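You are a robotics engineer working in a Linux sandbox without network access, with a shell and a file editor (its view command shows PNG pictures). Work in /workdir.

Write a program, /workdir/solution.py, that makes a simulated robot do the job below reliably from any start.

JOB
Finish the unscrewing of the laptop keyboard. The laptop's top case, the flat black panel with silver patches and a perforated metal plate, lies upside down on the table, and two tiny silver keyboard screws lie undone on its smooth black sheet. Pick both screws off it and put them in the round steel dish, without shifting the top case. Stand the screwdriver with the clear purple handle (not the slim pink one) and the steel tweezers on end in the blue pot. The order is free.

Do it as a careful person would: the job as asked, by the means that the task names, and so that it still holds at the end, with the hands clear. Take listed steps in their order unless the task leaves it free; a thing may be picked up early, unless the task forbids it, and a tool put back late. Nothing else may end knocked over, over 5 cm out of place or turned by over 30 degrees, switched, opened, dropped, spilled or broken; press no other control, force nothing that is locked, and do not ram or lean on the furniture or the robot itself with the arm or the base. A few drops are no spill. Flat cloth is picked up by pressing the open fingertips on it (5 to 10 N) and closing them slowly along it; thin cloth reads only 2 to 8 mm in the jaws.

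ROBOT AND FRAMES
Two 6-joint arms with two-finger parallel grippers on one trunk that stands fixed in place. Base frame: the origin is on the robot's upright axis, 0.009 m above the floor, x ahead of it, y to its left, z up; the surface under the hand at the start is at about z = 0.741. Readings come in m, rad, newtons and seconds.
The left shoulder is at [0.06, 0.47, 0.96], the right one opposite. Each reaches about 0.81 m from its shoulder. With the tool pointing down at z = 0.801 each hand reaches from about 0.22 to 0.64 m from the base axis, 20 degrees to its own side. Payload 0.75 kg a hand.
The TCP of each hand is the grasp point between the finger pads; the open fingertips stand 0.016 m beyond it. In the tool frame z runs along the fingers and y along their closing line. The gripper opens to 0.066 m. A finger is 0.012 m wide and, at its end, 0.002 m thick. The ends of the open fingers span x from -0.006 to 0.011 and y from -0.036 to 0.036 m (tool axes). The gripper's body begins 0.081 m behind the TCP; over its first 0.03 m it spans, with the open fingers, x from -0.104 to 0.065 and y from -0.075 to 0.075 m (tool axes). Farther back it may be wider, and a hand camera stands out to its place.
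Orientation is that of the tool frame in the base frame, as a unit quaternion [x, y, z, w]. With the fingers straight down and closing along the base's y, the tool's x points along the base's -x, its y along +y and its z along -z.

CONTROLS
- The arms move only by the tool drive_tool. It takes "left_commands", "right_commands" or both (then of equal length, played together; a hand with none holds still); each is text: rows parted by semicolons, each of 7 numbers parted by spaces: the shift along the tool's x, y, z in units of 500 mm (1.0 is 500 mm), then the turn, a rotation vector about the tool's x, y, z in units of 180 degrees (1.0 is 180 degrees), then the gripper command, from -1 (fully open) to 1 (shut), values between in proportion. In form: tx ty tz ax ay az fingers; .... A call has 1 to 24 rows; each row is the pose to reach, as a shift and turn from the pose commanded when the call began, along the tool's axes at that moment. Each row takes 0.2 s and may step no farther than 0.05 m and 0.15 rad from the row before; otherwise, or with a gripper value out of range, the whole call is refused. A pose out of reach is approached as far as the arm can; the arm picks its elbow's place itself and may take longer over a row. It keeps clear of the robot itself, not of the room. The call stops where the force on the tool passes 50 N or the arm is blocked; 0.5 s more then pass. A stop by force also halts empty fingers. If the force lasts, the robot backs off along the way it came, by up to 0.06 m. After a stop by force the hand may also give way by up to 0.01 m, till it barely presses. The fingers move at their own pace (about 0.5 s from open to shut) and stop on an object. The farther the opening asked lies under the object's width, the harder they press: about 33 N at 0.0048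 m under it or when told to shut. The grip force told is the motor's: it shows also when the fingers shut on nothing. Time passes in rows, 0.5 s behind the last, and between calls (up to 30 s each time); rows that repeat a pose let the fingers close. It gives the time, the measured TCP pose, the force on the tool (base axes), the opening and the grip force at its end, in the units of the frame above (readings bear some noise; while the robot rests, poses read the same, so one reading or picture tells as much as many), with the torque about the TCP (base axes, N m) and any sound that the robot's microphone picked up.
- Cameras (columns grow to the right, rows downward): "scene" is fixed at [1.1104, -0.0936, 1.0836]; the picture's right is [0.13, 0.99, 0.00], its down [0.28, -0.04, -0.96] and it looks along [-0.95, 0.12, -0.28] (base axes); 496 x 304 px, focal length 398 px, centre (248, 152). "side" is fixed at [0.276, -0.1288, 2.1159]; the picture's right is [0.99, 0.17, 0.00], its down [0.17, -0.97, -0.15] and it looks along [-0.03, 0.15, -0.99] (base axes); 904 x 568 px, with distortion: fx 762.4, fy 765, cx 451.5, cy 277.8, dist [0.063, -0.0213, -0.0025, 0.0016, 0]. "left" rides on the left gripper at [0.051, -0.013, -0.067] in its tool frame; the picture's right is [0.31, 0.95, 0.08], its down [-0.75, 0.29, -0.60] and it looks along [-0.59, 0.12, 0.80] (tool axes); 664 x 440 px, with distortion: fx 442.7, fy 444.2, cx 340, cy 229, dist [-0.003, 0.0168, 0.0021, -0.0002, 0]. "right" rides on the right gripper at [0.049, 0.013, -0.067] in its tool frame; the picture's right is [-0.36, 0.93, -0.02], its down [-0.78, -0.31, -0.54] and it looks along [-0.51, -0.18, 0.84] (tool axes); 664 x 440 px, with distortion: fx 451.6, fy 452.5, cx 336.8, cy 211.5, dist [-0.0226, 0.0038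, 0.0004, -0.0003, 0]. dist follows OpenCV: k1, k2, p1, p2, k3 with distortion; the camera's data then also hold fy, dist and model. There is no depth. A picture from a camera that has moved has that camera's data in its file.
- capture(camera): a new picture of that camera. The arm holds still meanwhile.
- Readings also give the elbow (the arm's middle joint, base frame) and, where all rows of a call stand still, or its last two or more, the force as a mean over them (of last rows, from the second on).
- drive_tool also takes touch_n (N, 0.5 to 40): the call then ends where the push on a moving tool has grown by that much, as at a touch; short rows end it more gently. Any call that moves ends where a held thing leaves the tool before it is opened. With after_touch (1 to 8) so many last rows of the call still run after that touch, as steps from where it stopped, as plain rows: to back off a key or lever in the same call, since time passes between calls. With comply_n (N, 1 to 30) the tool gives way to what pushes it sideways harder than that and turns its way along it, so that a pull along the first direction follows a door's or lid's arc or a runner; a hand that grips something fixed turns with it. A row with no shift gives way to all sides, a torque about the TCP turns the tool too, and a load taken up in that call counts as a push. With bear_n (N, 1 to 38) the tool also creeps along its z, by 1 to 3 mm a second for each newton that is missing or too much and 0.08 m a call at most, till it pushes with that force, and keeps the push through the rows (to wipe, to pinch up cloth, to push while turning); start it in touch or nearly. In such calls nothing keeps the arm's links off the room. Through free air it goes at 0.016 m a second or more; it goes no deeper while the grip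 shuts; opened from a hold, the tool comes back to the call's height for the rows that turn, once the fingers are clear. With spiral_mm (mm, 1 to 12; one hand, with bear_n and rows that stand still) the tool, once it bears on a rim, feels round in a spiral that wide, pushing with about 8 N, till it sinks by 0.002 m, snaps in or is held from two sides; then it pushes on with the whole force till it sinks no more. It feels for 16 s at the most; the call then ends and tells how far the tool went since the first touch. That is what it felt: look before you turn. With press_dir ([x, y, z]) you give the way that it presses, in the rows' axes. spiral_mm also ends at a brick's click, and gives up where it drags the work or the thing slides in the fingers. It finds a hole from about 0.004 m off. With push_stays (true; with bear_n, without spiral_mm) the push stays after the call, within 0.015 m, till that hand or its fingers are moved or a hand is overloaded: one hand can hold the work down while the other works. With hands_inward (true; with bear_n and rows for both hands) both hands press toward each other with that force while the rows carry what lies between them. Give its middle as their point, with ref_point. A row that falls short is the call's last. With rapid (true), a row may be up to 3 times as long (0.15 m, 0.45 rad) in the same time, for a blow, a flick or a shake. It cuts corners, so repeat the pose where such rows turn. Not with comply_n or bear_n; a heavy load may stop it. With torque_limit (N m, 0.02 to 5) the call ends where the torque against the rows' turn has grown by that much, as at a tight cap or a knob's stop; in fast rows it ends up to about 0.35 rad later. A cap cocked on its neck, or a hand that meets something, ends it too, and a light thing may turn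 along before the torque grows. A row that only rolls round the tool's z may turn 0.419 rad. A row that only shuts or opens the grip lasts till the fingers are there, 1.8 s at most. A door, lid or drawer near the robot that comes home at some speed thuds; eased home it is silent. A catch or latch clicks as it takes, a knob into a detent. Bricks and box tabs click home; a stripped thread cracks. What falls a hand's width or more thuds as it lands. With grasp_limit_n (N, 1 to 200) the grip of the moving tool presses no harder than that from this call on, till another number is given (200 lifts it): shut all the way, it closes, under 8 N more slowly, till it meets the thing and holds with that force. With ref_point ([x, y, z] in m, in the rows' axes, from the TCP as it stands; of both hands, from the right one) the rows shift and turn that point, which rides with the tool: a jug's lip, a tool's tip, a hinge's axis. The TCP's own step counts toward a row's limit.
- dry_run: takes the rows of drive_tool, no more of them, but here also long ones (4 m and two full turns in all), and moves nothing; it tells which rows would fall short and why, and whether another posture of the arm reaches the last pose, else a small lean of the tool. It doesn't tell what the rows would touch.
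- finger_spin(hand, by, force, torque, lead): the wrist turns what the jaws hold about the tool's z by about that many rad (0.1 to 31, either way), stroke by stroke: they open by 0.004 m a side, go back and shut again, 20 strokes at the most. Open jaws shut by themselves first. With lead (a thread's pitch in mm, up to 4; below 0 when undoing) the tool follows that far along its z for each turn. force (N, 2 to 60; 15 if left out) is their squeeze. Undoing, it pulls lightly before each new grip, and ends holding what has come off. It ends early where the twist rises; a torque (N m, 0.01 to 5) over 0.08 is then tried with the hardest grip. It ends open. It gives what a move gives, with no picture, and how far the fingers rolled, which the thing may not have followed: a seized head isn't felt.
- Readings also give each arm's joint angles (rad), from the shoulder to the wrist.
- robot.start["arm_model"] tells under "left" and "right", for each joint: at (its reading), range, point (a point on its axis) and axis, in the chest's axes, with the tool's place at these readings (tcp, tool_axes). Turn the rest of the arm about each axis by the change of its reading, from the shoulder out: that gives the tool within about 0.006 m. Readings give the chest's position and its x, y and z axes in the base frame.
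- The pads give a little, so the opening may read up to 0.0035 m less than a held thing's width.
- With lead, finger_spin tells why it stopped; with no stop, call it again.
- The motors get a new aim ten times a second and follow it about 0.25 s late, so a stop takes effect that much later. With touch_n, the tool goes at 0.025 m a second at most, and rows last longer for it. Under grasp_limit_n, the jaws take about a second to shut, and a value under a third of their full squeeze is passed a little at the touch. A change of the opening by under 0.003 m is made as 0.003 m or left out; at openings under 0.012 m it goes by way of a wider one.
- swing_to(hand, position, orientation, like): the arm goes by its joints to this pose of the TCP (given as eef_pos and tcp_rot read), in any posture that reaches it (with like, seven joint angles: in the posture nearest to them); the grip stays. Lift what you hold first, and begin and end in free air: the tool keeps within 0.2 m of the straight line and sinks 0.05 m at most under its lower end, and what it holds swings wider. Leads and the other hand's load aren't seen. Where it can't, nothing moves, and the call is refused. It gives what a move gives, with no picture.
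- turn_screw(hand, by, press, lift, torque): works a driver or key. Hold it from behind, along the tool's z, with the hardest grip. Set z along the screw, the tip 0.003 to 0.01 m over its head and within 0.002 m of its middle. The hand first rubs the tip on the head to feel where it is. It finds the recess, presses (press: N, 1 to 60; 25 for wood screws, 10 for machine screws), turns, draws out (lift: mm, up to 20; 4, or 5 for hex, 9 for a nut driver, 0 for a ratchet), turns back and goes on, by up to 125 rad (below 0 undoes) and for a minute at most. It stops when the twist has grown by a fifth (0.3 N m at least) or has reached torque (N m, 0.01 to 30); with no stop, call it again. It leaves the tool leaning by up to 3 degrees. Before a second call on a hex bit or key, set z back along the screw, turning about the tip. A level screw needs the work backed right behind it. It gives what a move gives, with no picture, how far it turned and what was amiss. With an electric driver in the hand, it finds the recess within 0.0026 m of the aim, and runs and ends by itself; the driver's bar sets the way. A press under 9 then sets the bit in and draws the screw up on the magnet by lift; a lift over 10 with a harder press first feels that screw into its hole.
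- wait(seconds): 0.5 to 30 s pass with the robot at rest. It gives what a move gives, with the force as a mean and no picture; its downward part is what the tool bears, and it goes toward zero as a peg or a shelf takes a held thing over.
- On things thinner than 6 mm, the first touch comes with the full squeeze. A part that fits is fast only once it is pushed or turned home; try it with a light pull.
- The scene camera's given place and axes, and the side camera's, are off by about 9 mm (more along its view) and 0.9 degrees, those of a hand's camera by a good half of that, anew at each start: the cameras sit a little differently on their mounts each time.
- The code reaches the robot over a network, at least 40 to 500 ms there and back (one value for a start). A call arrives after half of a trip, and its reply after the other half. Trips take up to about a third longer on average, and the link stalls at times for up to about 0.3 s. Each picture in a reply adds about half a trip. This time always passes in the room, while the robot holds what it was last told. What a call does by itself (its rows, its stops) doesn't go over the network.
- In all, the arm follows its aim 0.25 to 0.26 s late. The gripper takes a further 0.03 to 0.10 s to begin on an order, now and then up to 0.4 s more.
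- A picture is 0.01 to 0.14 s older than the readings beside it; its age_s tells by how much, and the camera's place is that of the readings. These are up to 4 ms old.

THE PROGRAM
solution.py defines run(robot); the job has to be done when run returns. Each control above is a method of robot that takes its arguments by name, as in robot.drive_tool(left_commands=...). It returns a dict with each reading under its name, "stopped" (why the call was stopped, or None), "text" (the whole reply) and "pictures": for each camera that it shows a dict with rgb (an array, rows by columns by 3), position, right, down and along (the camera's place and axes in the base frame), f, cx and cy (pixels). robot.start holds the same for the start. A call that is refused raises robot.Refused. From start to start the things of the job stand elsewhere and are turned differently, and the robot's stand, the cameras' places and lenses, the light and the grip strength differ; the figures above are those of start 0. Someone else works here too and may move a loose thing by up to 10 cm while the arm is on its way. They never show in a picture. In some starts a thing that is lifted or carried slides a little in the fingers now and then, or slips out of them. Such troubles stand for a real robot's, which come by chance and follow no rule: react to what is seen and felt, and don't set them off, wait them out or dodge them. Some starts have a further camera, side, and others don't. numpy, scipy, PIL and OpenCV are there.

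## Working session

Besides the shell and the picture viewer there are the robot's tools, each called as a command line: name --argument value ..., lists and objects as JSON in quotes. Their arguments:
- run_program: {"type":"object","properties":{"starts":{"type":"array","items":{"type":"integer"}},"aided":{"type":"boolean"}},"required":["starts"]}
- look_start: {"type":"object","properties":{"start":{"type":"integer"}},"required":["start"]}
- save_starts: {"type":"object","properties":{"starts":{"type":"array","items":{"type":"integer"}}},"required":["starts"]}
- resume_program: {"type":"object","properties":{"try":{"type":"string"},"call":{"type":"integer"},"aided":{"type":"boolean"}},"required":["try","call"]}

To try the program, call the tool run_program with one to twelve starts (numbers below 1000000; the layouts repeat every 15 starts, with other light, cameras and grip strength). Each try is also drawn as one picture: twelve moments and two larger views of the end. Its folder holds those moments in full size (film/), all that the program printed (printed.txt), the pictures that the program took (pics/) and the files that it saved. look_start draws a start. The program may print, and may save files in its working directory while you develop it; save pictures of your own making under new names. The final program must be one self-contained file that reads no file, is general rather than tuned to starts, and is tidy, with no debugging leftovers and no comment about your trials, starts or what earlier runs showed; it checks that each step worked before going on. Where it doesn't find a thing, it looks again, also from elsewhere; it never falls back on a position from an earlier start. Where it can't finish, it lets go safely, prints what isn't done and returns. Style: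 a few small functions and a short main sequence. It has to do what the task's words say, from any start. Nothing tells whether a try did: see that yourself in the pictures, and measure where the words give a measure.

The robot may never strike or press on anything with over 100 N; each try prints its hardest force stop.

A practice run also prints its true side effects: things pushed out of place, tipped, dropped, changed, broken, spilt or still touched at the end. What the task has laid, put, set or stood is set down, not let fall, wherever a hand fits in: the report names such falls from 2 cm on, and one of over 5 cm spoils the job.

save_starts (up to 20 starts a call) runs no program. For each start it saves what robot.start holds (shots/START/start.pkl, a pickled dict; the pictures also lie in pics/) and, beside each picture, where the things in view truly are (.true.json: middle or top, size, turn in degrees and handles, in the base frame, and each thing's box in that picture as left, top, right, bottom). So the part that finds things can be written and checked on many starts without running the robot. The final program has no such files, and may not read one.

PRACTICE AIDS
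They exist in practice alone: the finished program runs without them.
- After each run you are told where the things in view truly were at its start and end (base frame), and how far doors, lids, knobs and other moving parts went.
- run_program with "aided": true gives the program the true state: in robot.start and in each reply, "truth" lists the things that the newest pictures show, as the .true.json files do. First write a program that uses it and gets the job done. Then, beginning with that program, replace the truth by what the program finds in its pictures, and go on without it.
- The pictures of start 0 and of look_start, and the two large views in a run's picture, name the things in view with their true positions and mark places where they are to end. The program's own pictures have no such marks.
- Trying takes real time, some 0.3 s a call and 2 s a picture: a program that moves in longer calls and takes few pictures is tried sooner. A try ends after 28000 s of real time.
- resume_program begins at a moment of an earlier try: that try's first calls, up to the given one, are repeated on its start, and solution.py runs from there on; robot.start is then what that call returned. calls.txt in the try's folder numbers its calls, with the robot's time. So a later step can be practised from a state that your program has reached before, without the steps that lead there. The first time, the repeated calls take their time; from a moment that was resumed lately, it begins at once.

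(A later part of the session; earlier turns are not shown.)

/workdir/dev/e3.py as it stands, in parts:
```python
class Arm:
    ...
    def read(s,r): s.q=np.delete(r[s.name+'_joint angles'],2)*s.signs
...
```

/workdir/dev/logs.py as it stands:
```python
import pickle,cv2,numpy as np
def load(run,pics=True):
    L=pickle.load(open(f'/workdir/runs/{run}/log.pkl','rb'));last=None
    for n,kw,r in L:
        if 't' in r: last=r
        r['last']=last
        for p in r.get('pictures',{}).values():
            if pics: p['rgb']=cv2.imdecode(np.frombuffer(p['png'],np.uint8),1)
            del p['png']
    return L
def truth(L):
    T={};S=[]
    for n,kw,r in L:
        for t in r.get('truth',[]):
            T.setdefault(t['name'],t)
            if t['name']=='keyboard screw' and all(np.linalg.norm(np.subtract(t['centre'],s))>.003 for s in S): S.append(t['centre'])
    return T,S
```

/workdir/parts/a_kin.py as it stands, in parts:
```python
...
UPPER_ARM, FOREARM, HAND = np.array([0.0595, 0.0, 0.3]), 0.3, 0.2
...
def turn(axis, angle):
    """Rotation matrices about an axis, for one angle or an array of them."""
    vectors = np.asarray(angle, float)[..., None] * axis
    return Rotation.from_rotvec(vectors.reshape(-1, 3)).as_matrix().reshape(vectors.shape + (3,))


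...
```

run_program --starts '[40,41,42,44,45,46,47,48,49,50,52,53]' --aided true

```text
start 40: the program ran to its end; ended at 94 s after 86 calls; force stops 0; side effects: none; picture: runs/006_start40/film.png
truly, at the start (base frame, m): steel screw dish middle [0.368, 0.671, 0.771], turned 59.0 degrees; clear purple screwdriver middle [0.182, 0.838, 0.765], turned -50.0 degrees; blue tool pot middle [0.417, 0.827, 0.802], turned -92.0 degrees; steel tweezers middle [0.643, 0.766, 0.76], turned 124.0 degrees; old laptop keyboard middle [0.563, 0.549, 0.763], turned -34.0 degrees; touchpad ribbon fold middle [0.539, 0.638, 0.77], turned to -0.0 degrees (shut 0.0, open 80.0); laptop top case middle [0.566, 0.556, 0.764], turned -34.0 degrees; touchpad ribbon end middle [0.531, 0.659, 0.775], turned to -0.0 degrees (shut 0.0, open 80.0)
truly, at the end (base frame, m): steel screw dish middle [0.368, 0.671, 0.771], turned 59.0 degrees; clear purple screwdriver middle [0.182, 0.838, 0.765], turned -50.0 degrees; blue tool pot middle [0.417, 0.827, 0.802], turned -92.0 degrees; steel tweezers middle [0.643, 0.766, 0.76], turned 124.0 degrees; old laptop keyboard middle [0.563, 0.549, 0.763], turned -34.0 degrees
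truly, parts that move: touchpad ribbon fold turns from 0 (shut) to 80 (open) degrees: -0 at the start, -0 to -0 on the way, -0 at the end; touchpad ribbon end turns from 0 (shut) to 80 (open) degrees: -0 at the start, -0 to -0 on the way, -0 at the end; touchpad ribbon root turns from 0 (shut) to 80 (open) degrees: -0.5 at the start, -0.5 to -0.5 on the way, -0.5 at the end; keyboard ribbon end turns from 0 (shut) to 80 (open) degrees: -0 at the start, -0 to -0 on the way, -0 at the end; keyboard ribbon fold turns from 0 (shut) to 80 (open) degrees: -1.6 at the start, -1.6 to -1.6 on the way, -1.6 at the end; keyboard ribbon root turns from 0 (shut) to 80 (open) degrees: -1.8 at the start, -1.8 to -1.8 on the way, -1.8 at the end; silver foil tape turns from 0 (shut) to 150 (open) degrees: -0 at the start, -0 to -0 on the way, -0 at the end; tweezer leaf turns from 0 (shut) to 3 (open) degrees: -0 at the start, -0 to -0 on the way, -0 at the end

start 41: the program ran to its end; ended at 115 s after 89 calls; force stops 0; side effects: none; picture: runs/006_start41/film.png
truly, at the start (base frame, m): steel screw dish middle [0.539, -0.503, 0.77], turned 44.0 degrees; clear purple screwdriver middle [0.723, -0.276, 0.764], turned 49.0 degrees; blue tool pot middle [0.801, -0.524, 0.802], turned -101.0 degrees; steel tweezers middle [0.657, -0.718, 0.76], turned 6.0 degrees; old laptop keyboard middle [0.423, -0.702, 0.762], turned -130.0 degrees
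truly, at the end (base frame, m): steel screw dish middle [0.539, -0.503, 0.77], turned 44.0 degrees; clear purple screwdriver middle [0.723, -0.276, 0.764], turned 49.0 degrees; blue tool pot middle [0.801, -0.524, 0.802], turned -101.0 degrees; steel tweezers middle [0.657, -0.718, 0.76], turned 6.0 degrees; old laptop keyboard middle [0.423, -0.702, 0.762], turned -130.0 degrees; laptop top case middle [0.429, -0.706, 0.763], turned -130.0 degrees
truly, parts that move: silver foil tape turns from 0 (shut) to 150 (open) degrees: -0 at the start, -0 to -0 on the way, -0 at the end; keyboard ribbon root turns from 0 (shut) to 80 (open) degrees: -1.8 at the start, -1.8 to -1.8 on the way, -1.8 at the end; keyboard ribbon fold turns from 0 (shut) to 80 (open) degrees: -1.6 at the start, -1.6 to -1.6 on the way, -1.6 at the end; keyboard ribbon end turns from 0 (shut) to 80 (open) degrees: -0 at the start, -0 to -0 on the way, -0 at the end; touchpad ribbon root turns from 0 (shut) to 80 (open) degrees: -0.5 at the start, -0.5 to -0.5 on the way, -0.5 at the end; touchpad ribbon fold turns from 0 (shut) to 80 (open) degrees: -0 at the start, -0 to -0 on the way, -0 at the end; touchpad ribbon end turns from 0 (shut) to 80 (open) degrees: -0 at the start, -0 to -0 on the way, -0 at the end; tweezer leaf turns from 0 (shut) to 3 (open) degrees: -0 at the start, -0 to -0 on the way, -0 at the end

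start 42: the program ran to its end; ended at 172 s after 131 calls; force stops 0; side effects: none; picture: runs/006_start42/film.png
truly, at the start (base frame, m): steel screw dish middle [0.307, 0.041, 0.758], turned 41.0 degrees; clear purple screwdriver middle [0.49, 0.292, 0.751], turned 55.0 degrees; blue tool pot middle [0.453, 0.104, 0.789], turned -124.0 degrees; steel tweezers middle [0.544, -0.2, 0.747], turned -166.0 degrees; old laptop keyboard middle [0.325, -0.223, 0.749], turned -96.0 degrees; touchpad ribbon fold middle [0.393, -0.16, 0.757], turned to -0.0 degrees (shut 0.0, open 80.0); keyboard ribbon end middle [0.422, -0.218, 0.768], turned to -0.0 degrees (shut 0.0, open 80.0); touchpad ribbon end middle [0.407, -0.143, 0.761], turned to -0.0 degrees (shut 0.0, open 80.0); keyboard ribbon fold middle [0.407, -0.219, 0.762], turned to -1.6 degrees (shut 0.0, open 80.0); keyboard ribbon root middle [0.396, -0.22, 0.758], turned to -1.8 degrees (shut 0.0, open 80.0); laptop top case middle [0.332, -0.223, 0.751], turned -96.0 degrees; touchpad ribbon root middle [0.4, -0.187, 0.754], turned to -0.5 degrees (shut 0.0, open 80.0); silver foil tape middle [0.355, -0.247, 0.753], turned to -0.0 degrees (shut 0.0, open 150.0); left laptop speaker middle [0.619, 0.137, 0.753], turned -41.0 degrees; tweezer leaf middle [0.549, -0.199, 0.751], turned to -0.0 degrees (shut 0.0, open 3.0); memory module middle [0.659, 0.154, 0.754], turned -41.0 degrees
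truly, at the end (base frame, m): steel screw dish middle [0.307, 0.041, 0.758], turned 41.0 degrees; clear purple screwdriver middle [0.49, 0.292, 0.751], turned 55.0 degrees; blue tool pot middle [0.453, 0.104, 0.789], turned -124.0 degrees; steel tweezers middle [0.544, -0.2, 0.747], turned -166.0 degrees; silver foil tape middle [0.355, -0.247, 0.753], turned to -0.0 degrees (shut 0.0, open 150.0); old laptop keyboard middle [0.325, -0.223, 0.749], turned -96.0 degrees; laptop top case middle [0.332, -0.223, 0.751], turned -96.0 degrees; keyboard ribbon fold middle [0.407, -0.219, 0.762], turned to -1.6 degrees (shut 0.0, open 80.0); keyboard ribbon root middle [0.396, -0.22, 0.758], turned to -1.8 degrees (shut 0.0, open 80.0); keyboard ribbon end middle [0.422, -0.218, 0.768], turned to -0.0 degrees (shut 0.0, open 80.0)
truly, parts that move: touchpad ribbon fold turns from 0 (shut) to 80 (open) degrees: -0 at the start, -0 to -0 on the way, -0 at the end; keyboard ribbon end turns from 0 (shut) to 80 (open) degrees: -0 at the start, -0 to -0 on the way, -0 at the end; touchpad ribbon end turns from 0 (shut) to 80 (open) degrees: -0 at the start, -0 to -0 on the way, -0 at the end; keyboard ribbon fold turns from 0 (shut) to 80 (open) degrees: -1.6 at the start, -1.6 to -1.6 on the way, -1.6 at the end; keyboard ribbon root turns from 0 (shut) to 80 (open) degrees: -1.8 at the start, -1.8 to -1.8 on the way, -1.8 at the end; touchpad ribbon root turns from 0 (shut) to 80 (open) degrees: -0.5 at the start, -0.5 to -0.5 on the way, -0.5 at the end; silver foil tape turns from 0 (shut) to 150 (open) degrees: -0 at the start, -0 to -0 on the way, -0 at the end; tweezer leaf turns from 0 (shut) to 3 (open) degrees: -0 at the start, -0 to -0 on the way, -0 at the end

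start 44: the program ran to its end; ended at 214 s after 149 calls; force stops 0; side effects: none; picture: runs/006_start44/film.png
truly, at the start (base frame, m): steel screw dish middle [0.259, 0.068, 0.764], turned -82.0 degrees; clear purple screwdriver middle [0.306, 0.185, 0.758], turned -161.0 degrees; blue tool pot middle [0.445, 0.144, 0.795], turned 174.0 degrees; steel tweezers middle [0.5, -0.055, 0.753], turned -79.0 degrees; keyboard ribbon end middle [0.4, -0.175, 0.774], turned to -0.0 degrees (shut 0.0, open 80.0); keyboard ribbon fold middle [0.386, -0.178, 0.769], turned to -1.6 degrees (shut 0.0, open 80.0); keyboard ribbon root middle [0.375, -0.18, 0.764], turned to -1.8 degrees (shut 0.0, open 80.0); touchpad ribbon root middle [0.374, -0.147, 0.761], turned to -0.5 degrees (shut 0.0, open 80.0); touchpad ribbon fold middle [0.363, -0.122, 0.763], turned to -0.0 degrees (shut 0.0, open 80.0); silver foil tape middle [0.339, -0.213, 0.759], turned to -0.0 degrees (shut 0.0, open 150.0); touchpad ribbon end middle [0.374, -0.103, 0.767], turned to -0.0 degrees (shut 0.0, open 80.0); laptop top case middle [0.312, -0.193, 0.757], turned -87.0 degrees; old laptop keyboard middle [0.305, -0.194, 0.755], turned -87.0 degrees; tweezer leaf middle [0.499, -0.05, 0.757], turned to -0.0 degrees (shut 0.0, open 3.0); yellow-capped precision screwdriver middle [0.653, -0.071, 0.758], turned 14.0 degrees; screwdriver bit middle [0.684, -0.087, 0.754], turned -8.0 degrees
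truly, at the end (base frame, m): steel screw dish middle [0.259, 0.068, 0.764], turned -82.0 degrees; clear purple screwdriver middle [0.306, 0.185, 0.758], turned -161.0 degrees; blue tool pot middle [0.445, 0.144, 0.795], turned 174.0 degrees; steel tweezers middle [0.5, -0.055, 0.753], turned -79.0 degrees; silver foil tape middle [0.339, -0.213, 0.759], turned to -0.0 degrees (shut 0.0, open 150.0); old laptop keyboard middle [0.305, -0.194, 0.755], turned -87.0 degrees; laptop top case middle [0.312, -0.193, 0.757], turned -87.0 degrees
truly, parts that move: keyboard ribbon end turns from 0 (shut) to 80 (open) degrees: -0 at the start, -0 to -0 on the way, -0 at the end; keyboard ribbon fold turns from 0 (shut) to 80 (open) degrees: -1.6 at the start, -1.6 to -1.6 on the way, -1.6 at the end; keyboard ribbon root turns from 0 (shut) to 80 (open) degrees: -1.8 at the start, -1.8 to -1.8 on the way, -1.8 at the end; touchpad ribbon root turns from 0 (shut) to 80 (open) degrees: -0.5 at the start, -0.5 to -0.5 on the way, -0.5 at the end; touchpad ribbon fold turns from 0 (shut) to 80 (open) degrees: -0 at the start, -0 to -0 on the way, -0 at the end; silver foil tape turns from 0 (shut) to 150 (open) degrees: -0 at the start, -0 to -0 on the way, -0 at the end; touchpad ribbon end turns from 0 (shut) to 80 (open) degrees: -0 at the start, -0 to -0 on the way, -0 at the end; tweezer leaf turns from 0 (shut) to 3 (open) degrees: -0 at the start, -0 to -0 on the way, -0 at the end

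start 45: the program ran to its end; ended at 143 s after 128 calls; force stops 0; side effects: none; picture: runs/006_start45/film.png
truly, at the start (base frame, m): steel screw dish middle [0.303, 0.1, 0.752], turned -54.0 degrees; clear purple screwdriver middle [0.244, 0.242, 0.746], turned -50.0 degrees; blue tool pot middle [0.48, 0.105, 0.784], turned -110.0 degrees; steel tweezers middle [0.521, -0.175, 0.742], turned -3.0 degrees; keyboard ribbon end middle [0.43, -0.177, 0.762], turned to -0.0 degrees (shut 0.0, open 80.0); old laptop keyboard middle [0.336, -0.203, 0.744], turned -84.0 degrees; keyboard ribbon fold middle [0.415, -0.181, 0.757], turned to -1.6 degrees (shut 0.0, open 80.0); touchpad ribbon fold middle [0.389, -0.127, 0.751], turned to -0.0 degrees (shut 0.0, open 80.0); touchpad ribbon end middle [0.4, -0.108, 0.756], turned to -0.0 degrees (shut 0.0, open 80.0); keyboard ribbon root middle [0.405, -0.184, 0.752], turned to -1.8 degrees (shut 0.0, open 80.0); laptop top case middle [0.343, -0.201, 0.745], turned -84.0 degrees; silver foil tape middle [0.371, -0.22, 0.747], turned to -0.0 degrees (shut 0.0, open 150.0); touchpad ribbon root middle [0.402, -0.152, 0.749], turned to -0.5 degrees (shut 0.0, open 80.0); right laptop speaker middle [0.579, 0.163, 0.748], turned -91.0 degrees; left laptop speaker middle [0.588, 0.283, 0.748], turned -91.0 degrees; tweezer leaf middle [0.516, -0.175, 0.746], turned to -0.0 degrees (shut 0.0, open 3.0)
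truly, at the end (base frame, m): steel screw dish middle [0.303, 0.1, 0.752], turned -54.0 degrees; clear purple screwdriver middle [0.244, 0.242, 0.746], turned -50.0 degrees; blue tool pot middle [0.48, 0.105, 0.784], turned -110.0 degrees; steel tweezers middle [0.521, -0.175, 0.742], turned -3.0 degrees; silver foil tape middle [0.371, -0.22, 0.747], turned to -0.0 degrees (shut 0.0, open 150.0); old laptop keyboard middle [0.336, -0.203, 0.744], turned -84.0 degrees
truly, parts that move: keyboard ribbon end turns from 0 (shut) to 80 (open) degrees: -0 at the start, -0 to -0 on the way, -0 at the end; keyboard ribbon fold turns from 0 (shut) to 80 (open) degrees: -1.6 at the start, -1.6 to -1.6 on the way, -1.6 at the end; touchpad ribbon fold turns from 0 (shut) to 80 (open) degrees: -0 at the start, -0 to -0 on the way, -0 at the end; touchpad ribbon end turns from 0 (shut) to 80 (open) degrees: -0 at the start, -0 to -0 on the way, -0 at the end; keyboard ribbon root turns from 0 (shut) to 80 (open) degrees: -1.8 at the start, -1.8 to -1.8 on the way, -1.8 at the end; silver foil tape turns from 0 (shut) to 150 (open) degrees: -0 at the start, -0 to -0 on the way, -0 at the end; touchpad ribbon root turns from 0 (shut) to 80 (open) degrees: -0.5 at the start, -0.5 to -0.5 on the way, -0.5 at the end; tweezer leaf turns from 0 (shut) to 3 (open) degrees: -0 at the start, -0 to -0 on the way, -0 at the end

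start 46: the program ran to its end; ended at 146 s after 128 calls; force stops 0; side effects: none; picture: runs/006_start46/film.png
truly, at the start (base frame, m): steel screw dish middle [0.272, 0.087, 0.759], turned 16.0 degrees; clear purple screwdriver middle [0.416, 0.321, 0.752], turned -18.0 degrees; blue tool pot middle [0.465, 0.079, 0.79], turned 78.0 degrees; steel tweezers middle [0.617, -0.159, 0.748], turned 14.0 degrees; touchpad ribbon end middle [0.416, -0.103, 0.762], turned to -0.0 degrees (shut 0.0, open 80.0); touchpad ribbon fold middle [0.403, -0.12, 0.758], turned to -0.0 degrees (shut 0.0, open 80.0); keyboard ribbon end middle [0.438, -0.175, 0.769], turned to -0.0 degrees (shut 0.0, open 80.0); keyboard ribbon fold middle [0.423, -0.178, 0.763], turned to -1.6 degrees (shut 0.0, open 80.0); old laptop keyboard middle [0.342, -0.19, 0.75], turned -90.0 degrees; touchpad ribbon root middle [0.413, -0.147, 0.755], turned to -0.5 degrees (shut 0.0, open 80.0); keyboard ribbon root middle [0.412, -0.179, 0.759], turned to -1.8 degrees (shut 0.0, open 80.0); laptop top case middle [0.349, -0.189, 0.751], turned -90.0 degrees; silver foil tape middle [0.374, -0.211, 0.753], turned to -0.0 degrees (shut 0.0, open 150.0); right laptop speaker middle [0.57, 0.239, 0.754], turned -121.0 degrees; hard drive middle [0.612, 0.184, 0.754], turned -121.0 degrees; tweezer leaf middle [0.612, -0.16, 0.752], turned to -0.0 degrees (shut 0.0, open 3.0)
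truly, at the end (base frame, m): steel screw dish middle [0.272, 0.087, 0.759], turned 16.0 degrees; clear purple screwdriver middle [0.416, 0.321, 0.752], turned -18.0 degrees; blue tool pot middle [0.465, 0.079, 0.79], turned 78.0 degrees; steel tweezers middle [0.617, -0.159, 0.748], turned 14.0 degrees; silver foil tape middle [0.374, -0.211, 0.753], turned to -0.0 degrees (shut 0.0, open 150.0); old laptop keyboard middle [0.342, -0.19, 0.75], turned -90.0 degrees
truly, parts that move: touchpad ribbon end turns from 0 (shut) to 80 (open) degrees: -0 at the start, -0 to -0 on the way, -0 at the end; touchpad ribbon fold turns from 0 (shut) to 80 (open) degrees: -0 at the start, -0 to -0 on the way, -0 at the end; keyboard ribbon end turns from 0 (shut) to 80 (open) degrees: -0 at the start, -0 to -0 on the way, -0 at the end; keyboard ribbon fold turns from 0 (shut) to 80 (open) degrees: -1.6 at the start, -1.6 to -1.6 on the way, -1.6 at the end; touchpad ribbon root turns from 0 (shut) to 80 (open) degrees: -0.5 at the start, -0.5 to -0.5 on the way, -0.5 at the end; keyboard ribbon root turns from 0 (shut) to 80 (open) degrees: -1.8 at the start, -1.8 to -1.8 on the way, -1.8 at the end; silver foil tape turns from 0 (shut) to 150 (open) degrees: -0 at the start, -0 to -0 on the way, -0 at the end; tweezer leaf turns from 0 (shut) to 3 (open) degrees: -0 at the start, -0 to -0 on the way, -0 at the end

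start 47: the program ran to its end; ended at 189 s after 140 calls; force stops 0; side effects: none; picture: runs/006_start47/film.png
truly, at the start (base frame, m): steel screw dish middle [0.364, 0.03, 0.755], turned -113.0 degrees; clear purple screwdriver middle [0.387, 0.295, 0.749], turned 56.0 degrees; blue tool pot middle [0.428, 0.16, 0.786], turned 129.0 degrees; steel tweezers middle [0.523, -0.022, 0.744], turned -5.0 degrees; touchpad ribbon end middle [0.408, -0.135, 0.759], turned to -0.0 degrees (shut 0.0, open 80.0); touchpad ribbon fold middle [0.394, -0.152, 0.754], turned to -0.0 degrees (shut 0.0, open 80.0); touchpad ribbon root middle [0.402, -0.179, 0.752], turned to -0.5 degrees (shut 0.0, open 80.0); keyboard ribbon end middle [0.426, -0.209, 0.765], turned to -0.0 degrees (shut 0.0, open 80.0); keyboard ribbon fold middle [0.411, -0.211, 0.76], turned to -1.6 degrees (shut 0.0, open 80.0); keyboard ribbon root middle [0.4, -0.212, 0.755], turned to -1.8 degrees (shut 0.0, open 80.0); old laptop keyboard middle [0.329, -0.218, 0.747], turned -93.0 degrees; laptop top case middle [0.336, -0.218, 0.748], turned -93.0 degrees; silver foil tape middle [0.361, -0.241, 0.75], turned to -0.0 degrees (shut 0.0, open 150.0); tweezer leaf middle [0.518, -0.022, 0.749], turned to -0.0 degrees (shut 0.0, open 3.0); yellow-capped precision screwdriver middle [0.698, -0.132, 0.749], turned -7.0 degrees; hard drive middle [0.619, 0.127, 0.75], turned -143.0 degrees
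truly, at the end (base frame, m): steel screw dish middle [0.364, 0.03, 0.755], turned -113.0 degrees; keyboard screw middle [0.264, -0.181, 0.751], turned 89.0 degrees; clear purple screwdriver middle [0.387, 0.295, 0.749], turned 56.0 degrees; blue tool pot middle [0.428, 0.16, 0.786], turned 129.0 degrees; steel tweezers middle [0.523, -0.022, 0.744], turned -5.0 degrees; silver foil tape middle [0.361, -0.241, 0.75], turned to -0.0 degrees (shut 0.0, open 150.0); old laptop keyboard middle [0.329, -0.218, 0.747], turned -93.0 degrees; laptop top case middle [0.336, -0.218, 0.748], turned -93.0 degrees; keyboard ribbon root middle [0.4, -0.212, 0.755], turned to -1.8 degrees (shut 0.0, open 80.0); keyboard ribbon fold middle [0.411, -0.211, 0.76], turned to -1.6 degrees (shut 0.0, open 80.0); keyboard ribbon end middle [0.426, -0.209, 0.765], turned to -0.0 degrees (shut 0.0, open 80.0)
truly, parts that move: touchpad ribbon end turns from 0 (shut) to 80 (open) degrees: -0 at the start, -0 to -0 on the way, -0 at the end; touchpad ribbon fold turns from 0 (shut) to 80 (open) degrees: -0 at the start, -0 to -0 on the way, -0 at the end; touchpad ribbon root turns from 0 (shut) to 80 (open) degrees: -0.5 at the start, -0.5 to -0.5 on the way, -0.5 at the end; keyboard ribbon end turns from 0 (shut) to 80 (open) degrees: -0 at the start, -0 to -0 on the way, -0 at the end; keyboard ribbon fold turns from 0 (shut) to 80 (open) degrees: -1.6 at the start, -1.6 to -1.6 on the way, -1.6 at the end; keyboard ribbon root turns from 0 (shut) to 80 (open) degrees: -1.8 at the start, -1.8 to -1.8 on the way, -1.8 at the end; silver foil tape turns from 0 (shut) to 150 (open) degrees: -0 at the start, -0 to -0 on the way, -0 at the end; tweezer leaf turns from 0 (shut) to 3 (open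) degrees: -0 at the start, -0 to -0 on the way, -0 at the end

start 48: the program ran to its end; ended at 104 s after 89 calls; force stops 0; side effects: none; picture: runs/006_start48/film.png
truly, at the start (base frame, m): steel screw dish middle [0.26, -0.882, 0.771], turned -68.0 degrees; clear purple screwdriver middle [0.393, -0.708, 0.765], turned 106.0 degrees; blue tool pot middle [0.426, -0.911, 0.802], turned 160.0 degrees; steel tweezers middle [0.196, -1.054, 0.76], turned -41.0 degrees; old laptop keyboard middle [0.007, -0.803, 0.763], turned -174.0 degrees; touchpad ribbon fold middle [0.082, -0.856, 0.77], turned to -0.0 degrees (shut 0.0, open 80.0); touchpad ribbon end middle [0.101, -0.867, 0.775], turned to -0.0 degrees (shut 0.0, open 80.0); laptop top case middle [0.009, -0.809, 0.764], turned -174.0 degrees; keyboard ribbon end middle [0.031, -0.896, 0.781], turned to -0.0 degrees (shut 0.0, open 80.0); keyboard ribbon fold middle [0.027, -0.882, 0.776], turned to -1.6 degrees (shut 0.0, open 80.0); touchpad ribbon root middle [0.057, -0.868, 0.768], turned to -0.5 degrees (shut 0.0, open 80.0); silver foil tape middle [-0.011, -0.837, 0.766], turned to -0.0 degrees (shut 0.0, open 150.0)
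truly, at the end (base frame, m): steel screw dish middle [0.26, -0.882, 0.771], turned -68.0 degrees; clear purple screwdriver middle [0.393, -0.708, 0.765], turned 106.0 degrees; blue tool pot middle [0.426, -0.911, 0.802], turned 160.0 degrees; steel tweezers middle [0.196, -1.054, 0.76], turned -41.0 degrees
truly, parts that move: touchpad ribbon fold turns from 0 (shut) to 80 (open) degrees: -0 at the start, -0 to -0 on the way, -0 at the end; touchpad ribbon end turns from 0 (shut) to 80 (open) degrees: -0 at the start, -0 to -0 on the way, -0 at the end; keyboard ribbon end turns from 0 (shut) to 80 (open) degrees: -0 at the start, -0 to -0 on the way, -0 at the end; keyboard ribbon fold turns from 0 (shut) to 80 (open) degrees: -1.6 at the start, -1.6 to -1.6 on the way, -1.6 at the end; touchpad ribbon root turns from 0 (shut) to 80 (open) degrees: -0.5 at the start, -0.5 to -0.5 on the way, -0.5 at the end; silver foil tape turns from 0 (shut) to 150 (open) degrees: -0 at the start, -0 to -0 on the way, -0 at the end; keyboard ribbon root turns from 0 (shut) to 80 (open) degrees: -1.8 at the start, -1.8 to -1.8 on the way, -1.8 at the end; tweezer leaf turns from 0 (shut) to 3 (open) degrees: -0 at the start, -0 to -0 on the way, -0 at the end

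start 49: the program ran to its end; ended at 163 s after 125 calls; force stops 0; side effects: none; picture: runs/006_start49/film.png
truly, at the start (base frame, m): steel screw dish middle [0.266, 0.066, 0.766], turned 175.0 degrees; clear purple screwdriver middle [0.374, 0.363, 0.76], turned 61.0 degrees; blue tool pot middle [0.48, 0.212, 0.797], turned -105.0 degrees; steel tweezers middle [0.523, -0.124, 0.755], turned 26.0 degrees; keyboard ribbon end middle [0.412, -0.151, 0.776], turned to -0.0 degrees (shut 0.0, open 80.0); keyboard ribbon fold middle [0.397, -0.154, 0.771], turned to -1.6 degrees (shut 0.0, open 80.0); touchpad ribbon fold middle [0.376, -0.097, 0.765], turned to -0.0 degrees (shut 0.0, open 80.0); touchpad ribbon end middle [0.389, -0.079, 0.77], turned to -0.0 degrees (shut 0.0, open 80.0); keyboard ribbon root middle [0.387, -0.156, 0.766], turned to -1.8 degrees (shut 0.0, open 80.0); touchpad ribbon root middle [0.387, -0.123, 0.763], turned to -0.5 degrees (shut 0.0, open 80.0); laptop top case middle [0.324, -0.166, 0.759], turned -89.0 degrees; silver foil tape middle [0.349, -0.188, 0.761], turned to -0.0 degrees (shut 0.0, open 150.0); old laptop keyboard middle [0.316, -0.167, 0.758], turned -89.0 degrees; tweezer leaf middle [0.518, -0.126, 0.76], turned to -0.0 degrees (shut 0.0, open 3.0); yellow-capped precision screwdriver middle [0.662, -0.053, 0.76], turned -7.0 degrees; screwdriver bit middle [0.687, -0.078, 0.757], turned 23.0 degrees
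truly, at the end (base frame, m): steel screw dish middle [0.266, 0.066, 0.766], turned 175.0 degrees; clear purple screwdriver middle [0.374, 0.363, 0.76], turned 61.0 degrees; blue tool pot middle [0.48, 0.212, 0.797], turned -105.0 degrees; steel tweezers middle [0.523, -0.124, 0.755], turned 26.0 degrees; silver foil tape middle [0.349, -0.188, 0.761], turned to -0.0 degrees (shut 0.0, open 150.0)
truly, parts that move: keyboard ribbon end turns from 0 (shut) to 80 (open) degrees: -0 at the start, -0 to -0 on the way, -0 at the end; keyboard ribbon fold turns from 0 (shut) to 80 (open) degrees: -1.6 at the start, -1.6 to -1.6 on the way, -1.6 at the end; touchpad ribbon fold turns from 0 (shut) to 80 (open) degrees: -0 at the start, -0 to -0 on the way, -0 at the end; touchpad ribbon end turns from 0 (shut) to 80 (open) degrees: -0 at the start, -0 to -0 on the way, -0 at the end; keyboard ribbon root turns from 0 (shut) to 80 (open) degrees: -1.8 at the start, -1.8 to -1.8 on the way, -1.8 at the end; touchpad ribbon root turns from 0 (shut) to 80 (open) degrees: -0.5 at the start, -0.5 to -0.5 on the way, -0.5 at the end; silver foil tape turns from 0 (shut) to 150 (open) degrees: -0 at the start, -0 to -0 on the way, -0 at the end; tweezer leaf turns from 0 (shut) to 3 (open) degrees: -0 at the start, -0 to -0 on the way, -0 at the end

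start 50: the program ran to its end; ended at 160 s after 125 calls; force stops 0; side effects: none; picture: runs/006_start50/film.png
truly, at the start (base frame, m): steel screw dish middle [0.269, 0.144, 0.756], turned 170.0 degrees; keyboard screw middle [0.273, -0.09, 0.752], turned -75.0 degrees; clear purple screwdriver middle [0.287, 0.361, 0.75], turned 59.0 degrees; blue tool pot middle [0.466, 0.137, 0.787], turned 172.0 degrees; steel tweezers middle [0.536, 0.002, 0.745], turned 25.0 degrees; old laptop keyboard middle [0.343, -0.117, 0.748], turned -85.0 degrees; touchpad ribbon fold middle [0.397, -0.043, 0.755], turned to -0.0 degrees (shut 0.0, open 80.0); touchpad ribbon end middle [0.409, -0.024, 0.76], turned to -0.0 degrees (shut 0.0, open 80.0); laptop top case middle [0.35, -0.116, 0.749], turned -85.0 degrees; touchpad ribbon root middle [0.41, -0.068, 0.753], turned to -0.5 degrees (shut 0.0, open 80.0); keyboard ribbon fold middle [0.422, -0.098, 0.761], turned to -1.6 degrees (shut 0.0, open 80.0); keyboard ribbon root middle [0.412, -0.101, 0.756], turned to -1.8 degrees (shut 0.0, open 80.0); silver foil tape middle [0.377, -0.136, 0.751], turned to -0.0 degrees (shut 0.0, open 150.0); keyboard ribbon end middle [0.437, -0.095, 0.766], turned to -0.0 degrees (shut 0.0, open 80.0); tweezer leaf middle [0.531, -0.001, 0.75], turned to -0.0 degrees (shut 0.0, open 3.0); right laptop speaker middle [0.554, 0.283, 0.751], turned -97.0 degrees
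truly, at the end (base frame, m): steel screw dish middle [0.269, 0.144, 0.756], turned 170.0 degrees; clear purple screwdriver middle [0.287, 0.361, 0.75], turned 59.0 degrees; blue tool pot middle [0.466, 0.137, 0.787], turned 172.0 degrees; steel tweezers middle [0.536, 0.002, 0.745], turned 25.0 degrees
truly, parts that move: touchpad ribbon fold turns from 0 (shut) to 80 (open) degrees: -0 at the start, -0 to -0 on the way, -0 at the end; touchpad ribbon end turns from 0 (shut) to 80 (open) degrees: -0 at the start, -0 to -0 on the way, -0 at the end; touchpad ribbon root turns from 0 (shut) to 80 (open) degrees: -0.5 at the start, -0.5 to -0.5 on the way, -0.5 at the end; keyboard ribbon fold turns from 0 (shut) to 80 (open) degrees: -1.6 at the start, -1.6 to -1.6 on the way, -1.6 at the end; keyboard ribbon root turns from 0 (shut) to 80 (open) degrees: -1.8 at the start, -1.8 to -1.8 on the way, -1.8 at the end; silver foil tape turns from 0 (shut) to 150 (open) degrees: -0 at the start, -0 to -0 on the way, -0 at the end; keyboard ribbon end turns from 0 (shut) to 80 (open) degrees: -0 at the start, -0 to -0 on the way, -0 at the end; tweezer leaf turns from 0 (shut) to 3 (open) degrees: -0 at the start, -0 to -0 on the way, -0 at the end

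start 52: the program ran to its end; ended at 119 s after 116 calls; force stops 0; side effects: none; picture: runs/006_start52/film.png
truly, at the start (base frame, m): steel screw dish middle [0.266, 0.159, 0.753], turned -142.0 degrees; keyboard screw middle [0.274, -0.102, 0.748], turned -89.0 degrees; clear purple screwdriver middle [0.321, 0.322, 0.747], turned -30.0 degrees; blue tool pot middle [0.453, 0.174, 0.784], turned -37.0 degrees; steel tweezers middle [0.548, 0.019, 0.742], turned 77.0 degrees; old laptop keyboard middle [0.336, -0.129, 0.745], turned -87.0 degrees; touchpad ribbon fold middle [0.392, -0.056, 0.752], turned to -0.0 degrees (shut 0.0, open 80.0); touchpad ribbon end middle [0.404, -0.038, 0.756], turned to -0.0 degrees (shut 0.0, open 80.0); laptop top case middle [0.343, -0.128, 0.746], turned -87.0 degrees; touchpad ribbon root middle [0.404, -0.082, 0.75], turned to -0.5 degrees (shut 0.0, open 80.0); keyboard ribbon fold middle [0.416, -0.112, 0.758], turned to -1.6 degrees (shut 0.0, open 80.0); keyboard ribbon root middle [0.405, -0.115, 0.753], turned to -1.8 degrees (shut 0.0, open 80.0); keyboard ribbon end middle [0.43, -0.109, 0.763], turned to -0.0 degrees (shut 0.0, open 80.0); silver foil tape middle [0.369, -0.148, 0.748], turned to -0.0 degrees (shut 0.0, open 150.0); right laptop speaker middle [0.535, 0.326, 0.748], turned -127.0 degrees; hard drive middle [0.572, 0.267, 0.748], turned -127.0 degrees
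truly, at the end (base frame, m): steel screw dish middle [0.266, 0.159, 0.753], turned -142.0 degrees; clear purple screwdriver middle [0.321, 0.322, 0.747], turned -30.0 degrees; blue tool pot middle [0.453, 0.174, 0.784], turned -37.0 degrees; steel tweezers middle [0.548, 0.019, 0.742], turned 77.0 degrees
truly, parts that move: touchpad ribbon fold turns from 0 (shut) to 80 (open) degrees: -0 at the start, -0 to -0 on the way, -0 at the end; touchpad ribbon end turns from 0 (shut) to 80 (open) degrees: -0 at the start, -0 to -0 on the way, -0 at the end; touchpad ribbon root turns from 0 (shut) to 80 (open) degrees: -0.5 at the start, -0.5 to -0.5 on the way, -0.5 at the end; keyboard ribbon fold turns from 0 (shut) to 80 (open) degrees: -1.6 at the start, -1.6 to -1.6 on the way, -1.6 at the end; keyboard ribbon root turns from 0 (shut) to 80 (open) degrees: -1.8 at the start, -1.8 to -1.8 on the way, -1.8 at the end; keyboard ribbon end turns from 0 (shut) to 80 (open) degrees: -0 at the start, -0 to -0 on the way, -0 at the end; silver foil tape turns from 0 (shut) to 150 (open) degrees: -0 at the start, -0 to -0 on the way, -0 at the end; tweezer leaf turns from 0 (shut) to 3 (open) degrees: -0 at the start, -0 to -0 on the way, -0 at the end

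start 53: the program ran to its end; ended at 178 s after 125 calls; force stops 0; side effects: none; picture: runs/006_start53/film.png
truly, at the start (base frame, m): steel screw dish middle [0.265, 0.02, 0.752], turned -94.0 degrees; clear purple screwdriver middle [0.426, 0.147, 0.746], turned -50.0 degrees; blue tool pot middle [0.442, 0.026, 0.783], turned 88.0 degrees; steel tweezers middle [0.476, -0.157, 0.741], turned -81.0 degrees; keyboard ribbon fold middle [0.369, -0.253, 0.757], turned to -1.6 degrees (shut 0.0, open 80.0); keyboard ribbon root middle [0.358, -0.253, 0.752], turned to -1.8 degrees (shut 0.0, open 80.0); touchpad ribbon end middle [0.375, -0.178, 0.756], turned to -0.0 degrees (shut 0.0, open 80.0); touchpad ribbon root middle [0.364, -0.221, 0.749], turned to -0.5 degrees (shut 0.0, open 80.0); touchpad ribbon fold middle [0.359, -0.193, 0.751], turned to -0.0 degrees (shut 0.0, open 80.0); silver foil tape middle [0.315, -0.277, 0.747], turned to -0.0 degrees (shut 0.0, open 150.0); laptop top case middle [0.294, -0.251, 0.745], turned -100.0 degrees; tweezer leaf middle [0.475, -0.152, 0.746], turned to -0.0 degrees (shut 0.0, open 3.0); old laptop keyboard middle [0.287, -0.251, 0.744], turned -100.0 degrees; right laptop speaker middle [0.585, 0.057, 0.747], turned -95.0 degrees; yellow-capped precision screwdriver middle [0.654, -0.175, 0.746], turned 12.0 degrees; screwdriver bit middle [0.656, -0.197, 0.742], turned 49.0 degrees
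truly, at the end (base frame, m): steel screw dish middle [0.265, 0.02, 0.752], turned -94.0 degrees; clear purple screwdriver middle [0.426, 0.147, 0.746], turned -50.0 degrees; blue tool pot middle [0.442, 0.026, 0.783], turned 88.0 degrees; steel tweezers middle [0.476, -0.157, 0.741], turned -81.0 degrees; silver foil tape middle [0.315, -0.277, 0.747], turned to -0.0 degrees (shut 0.0, open 150.0); keyboard ribbon end middle [0.384, -0.253, 0.762], turned to -0.0 degrees (shut 0.0, open 80.0); keyboard ribbon fold middle [0.369, -0.253, 0.757], turned to -1.6 degrees (shut 0.0, open 80.0); laptop top case middle [0.294, -0.251, 0.745], turned -100.0 degrees; keyboard ribbon root middle [0.358, -0.253, 0.752], turned to -1.8 degrees (shut 0.0, open 80.0); old laptop keyboard middle [0.287, -0.251, 0.744], turned -100.0 degrees; touchpad ribbon root middle [0.364, -0.221, 0.749], turned to -0.5 degrees (shut 0.0, open 80.0)
truly, parts that move: keyboard ribbon fold turns from 0 (shut) to 80 (open) degrees: -1.6 at the start, -1.6 to -1.6 on the way, -1.6 at the end; keyboard ribbon root turns from 0 (shut) to 80 (open) degrees: -1.8 at the start, -1.8 to -1.8 on the way, -1.8 at the end; touchpad ribbon end turns from 0 (shut) to 80 (open) degrees: -0 at the start, -0 to -0 on the way, -0 at the end; touchpad ribbon root turns from 0 (shut) to 80 (open) degrees: -0.5 at the start, -0.5 to -0.5 on the way, -0.5 at the end; touchpad ribbon fold turns from 0 (shut) to 80 (open) degrees: -0 at the start, -0 to -0 on the way, -0 at the end; silver foil tape turns from 0 (shut) to 150 (open) degrees: -0 at the start, -0 to -0 on the way, -0 at the end; tweezer leaf turns from 0 (shut) to 3 (open) degrees: -0 at the start, -0 to -0 on the way, -0 at the end; keyboard ribbon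 end turns from 0 (shut) to 80 (open) degrees: -0 at the start, -0 to -0 on the way, -0 at the end
```

```bash
cd /workdir; grep -h -v '^ *$' runs/006_*/printed.txt | grep -v '^left\|^right' | cut -c1-200 | sort | uniq -c; cat > dev/lag.py <<'E'
import sys,glob;sys.path.insert(0,'/workdir/dev')
from logs import *
exec(open('/workdir/parts/a_kin.py').read())
np.set_printoptions(precision=1,suppress=True,linewidth=170)
def U(q):
    up=turn(Y,q[1]);fo=up@turn(Y,q[2]);to=fo@turn(Z,q[3])@turn(Y,q[4])
    e=(up@UPPER_ARM)[2];w=e+.3*fo[2,2]
    return 9.81*(0.79*0.206*up[2,2]+0.32*(e+.106*fo[2,2])+0.41*(e+.251*fo[2,2])+0.115*(w+.047*to[2,2])+0.25*(w+.11*to[2,2])+0.6*(w+.13*to[2,2]))
def tau(q): return np.array([(U(q-d)-U(q+d))/2e-4 for d in np.eye(6)*1e-4])
rows=[]
for k,f in enumerate(sorted(glob.glob('/workdir/runs/00[56]_*'))):
    L=load(f.split('/')[-1],False)
    for i,(n,kw,r) in enumerate(L):
        if n!='swing_to': continue
        h=kw['hand'];m=-1 if h=='left' else 1;sg=np.array([m,1,1,m,1,m]);g=lambda v:np.delete(v,2)*sg
        qc=g(kw['like']);q0=g(L[i-1][2]['last'][h+'_joint angles']);q1=g(L[i+1][2][h+'_joint angles']);qa=g(r[h+'_joint angles'])
        rows.append((k*2+(h=='left'),qc,q0,q1,tau(qc),qa))
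ID,QC,Q0,Q1,T,QA=[np.array(a) for a in zip(*rows)]
print('settle',(np.percentile(abs(Q1-QA),[50,90,100],axis=0)*1000))
for j in range(6):
    ok=abs(Q1-Q0)[:,j]>0.06;s=np.sign(Q1-Q0)[ok,j];e=(Q1-QC)[ok,j]*1000;t=T[ok,j]
    A=np.c_[t,-s,-s*abs(t),s*0+1];c=np.linalg.lstsq(A,e,rcond=1e-6)[0];print(j,'tau range',t.min().round(2),t.max().round(2),'coef',c,'res sd',(e-A@c).std().round(1),'max',abs(e-A@c).max().round(1))
    if j in(1,2,4):
        o=[]
        for k in np.unique(ID):
            m=ID[ok]==k
            if m.sum()>10: c=np.linalg.lstsq(A[m,:2],e[m],rcond=None)[0];o.append([*c,(e[m]-A[m,:2]@c).std()])
        print(np.array(o).T)
E
python3 dev/lag.py
```

```text
      3 no view left clear purple screwdriver 0.2
      3 no view left laptop top case 0.2
      3 no view left steel tweezers 0.2
      2 no view right clear purple screwdriver 0.2
      3 no view right laptop top case 0.2
      6 no view right steel tweezers 0.2
settle [[ 0.  1.  2.  0.  0.  0.]
 [ 2.  4.  5.  3.  4.  3.]
 [ 7. 11. 20. 10. 16. 12.]]
0 tau range 0.0 0.0 coef [ 0.   2.5  0.  -0. ] res sd 1.4 max 5.5
1 tau range 1.88 11.06 coef [2.8 9.6 1.3 2.4] res sd 2.7 max 19.0
[[ 2.6  2.9  3.3  3.   3.2  2.8  3.   2.9  3.   3.   3.3  3.   2.9  3.   2.8  2.9  2.6  2.9  3.   2.7  3.   3.1  2.9  2.8]
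 [16.2 16.5 19.7 17.2 19.8 16.6 19.7 18.7 17.  16.9 17.7 19.3 17.6 18.  17.6 16.4 14.5 17.6 18.1 16.6 17.4 18.3 20.5 17.8]
 [ 2.6  4.6  4.6  3.1  3.4  3.4  4.1  4.1  3.1  3.5  2.1  4.3  3.   3.8  3.9  3.2  2.7  3.   4.4  3.1  2.8  3.4  5.6  4.3]]
2 tau range 2.58 4.9 coef [-0.2 10.  -0.8  7.5] res sd 4.6 max 41.9
[[1.7 1.6 1.4 1.6 1.5 1.6 1.7 1.8 1.2 1.4 1.4 1.7 1.9 1.9 2.  1.9 1.9 1.9 1.6 1.7 1.1 1.2 1.9 2.2]
 [8.4 5.1 6.2 6.8 4.9 6.1 6.6 7.5 5.7 5.  4.8 8.3 7.  7.1 7.9 7.2 6.1 5.9 7.3 7.1 8.4 6.6 8.7 9. ]
 [2.8 6.9 9.7 3.7 4.  2.9 3.  4.6 4.2 2.8 3.6 3.8 3.  3.5 3.3 2.8 3.7 2.7 2.3 3.3 5.4 4.  6.4 3.5]]
3 tau range -0.71 0.76 coef [5.2 1.6 1.3 0.1] res sd 2.4 max 17.0
4 tau range -0.58 0.86 coef [ 2.4  3.   0.9 -0.6] res sd 3.5 max 17.0
[[ 5.7  2.7  3.   2.9  2.4  4.3  1.4  2.3  2.6  7.1  5.8 -0.3 -0.9  1.7  2.2  0.7  8.7  4.   1.9  2.   5.   1.1 -0.4]
 [ 3.4  1.4  4.3  4.1  2.7  2.7  3.1  4.   3.   1.7  1.9  3.5  3.1  3.4  2.7  2.3  1.2  3.   3.5  2.9  4.6  5.5  3.3]
 [ 2.7  4.4  4.7  2.5  3.1  1.9  2.5  3.1  2.4  3.   3.2  3.6  2.5  3.6  3.1  2.9  3.3  3.1  1.6  2.3  1.9  3.4  2.5]]
5 tau range 0.0 0.0 coef [ 0.   3.1  0.  -0.1] res sd 3.4 max 19.1
```

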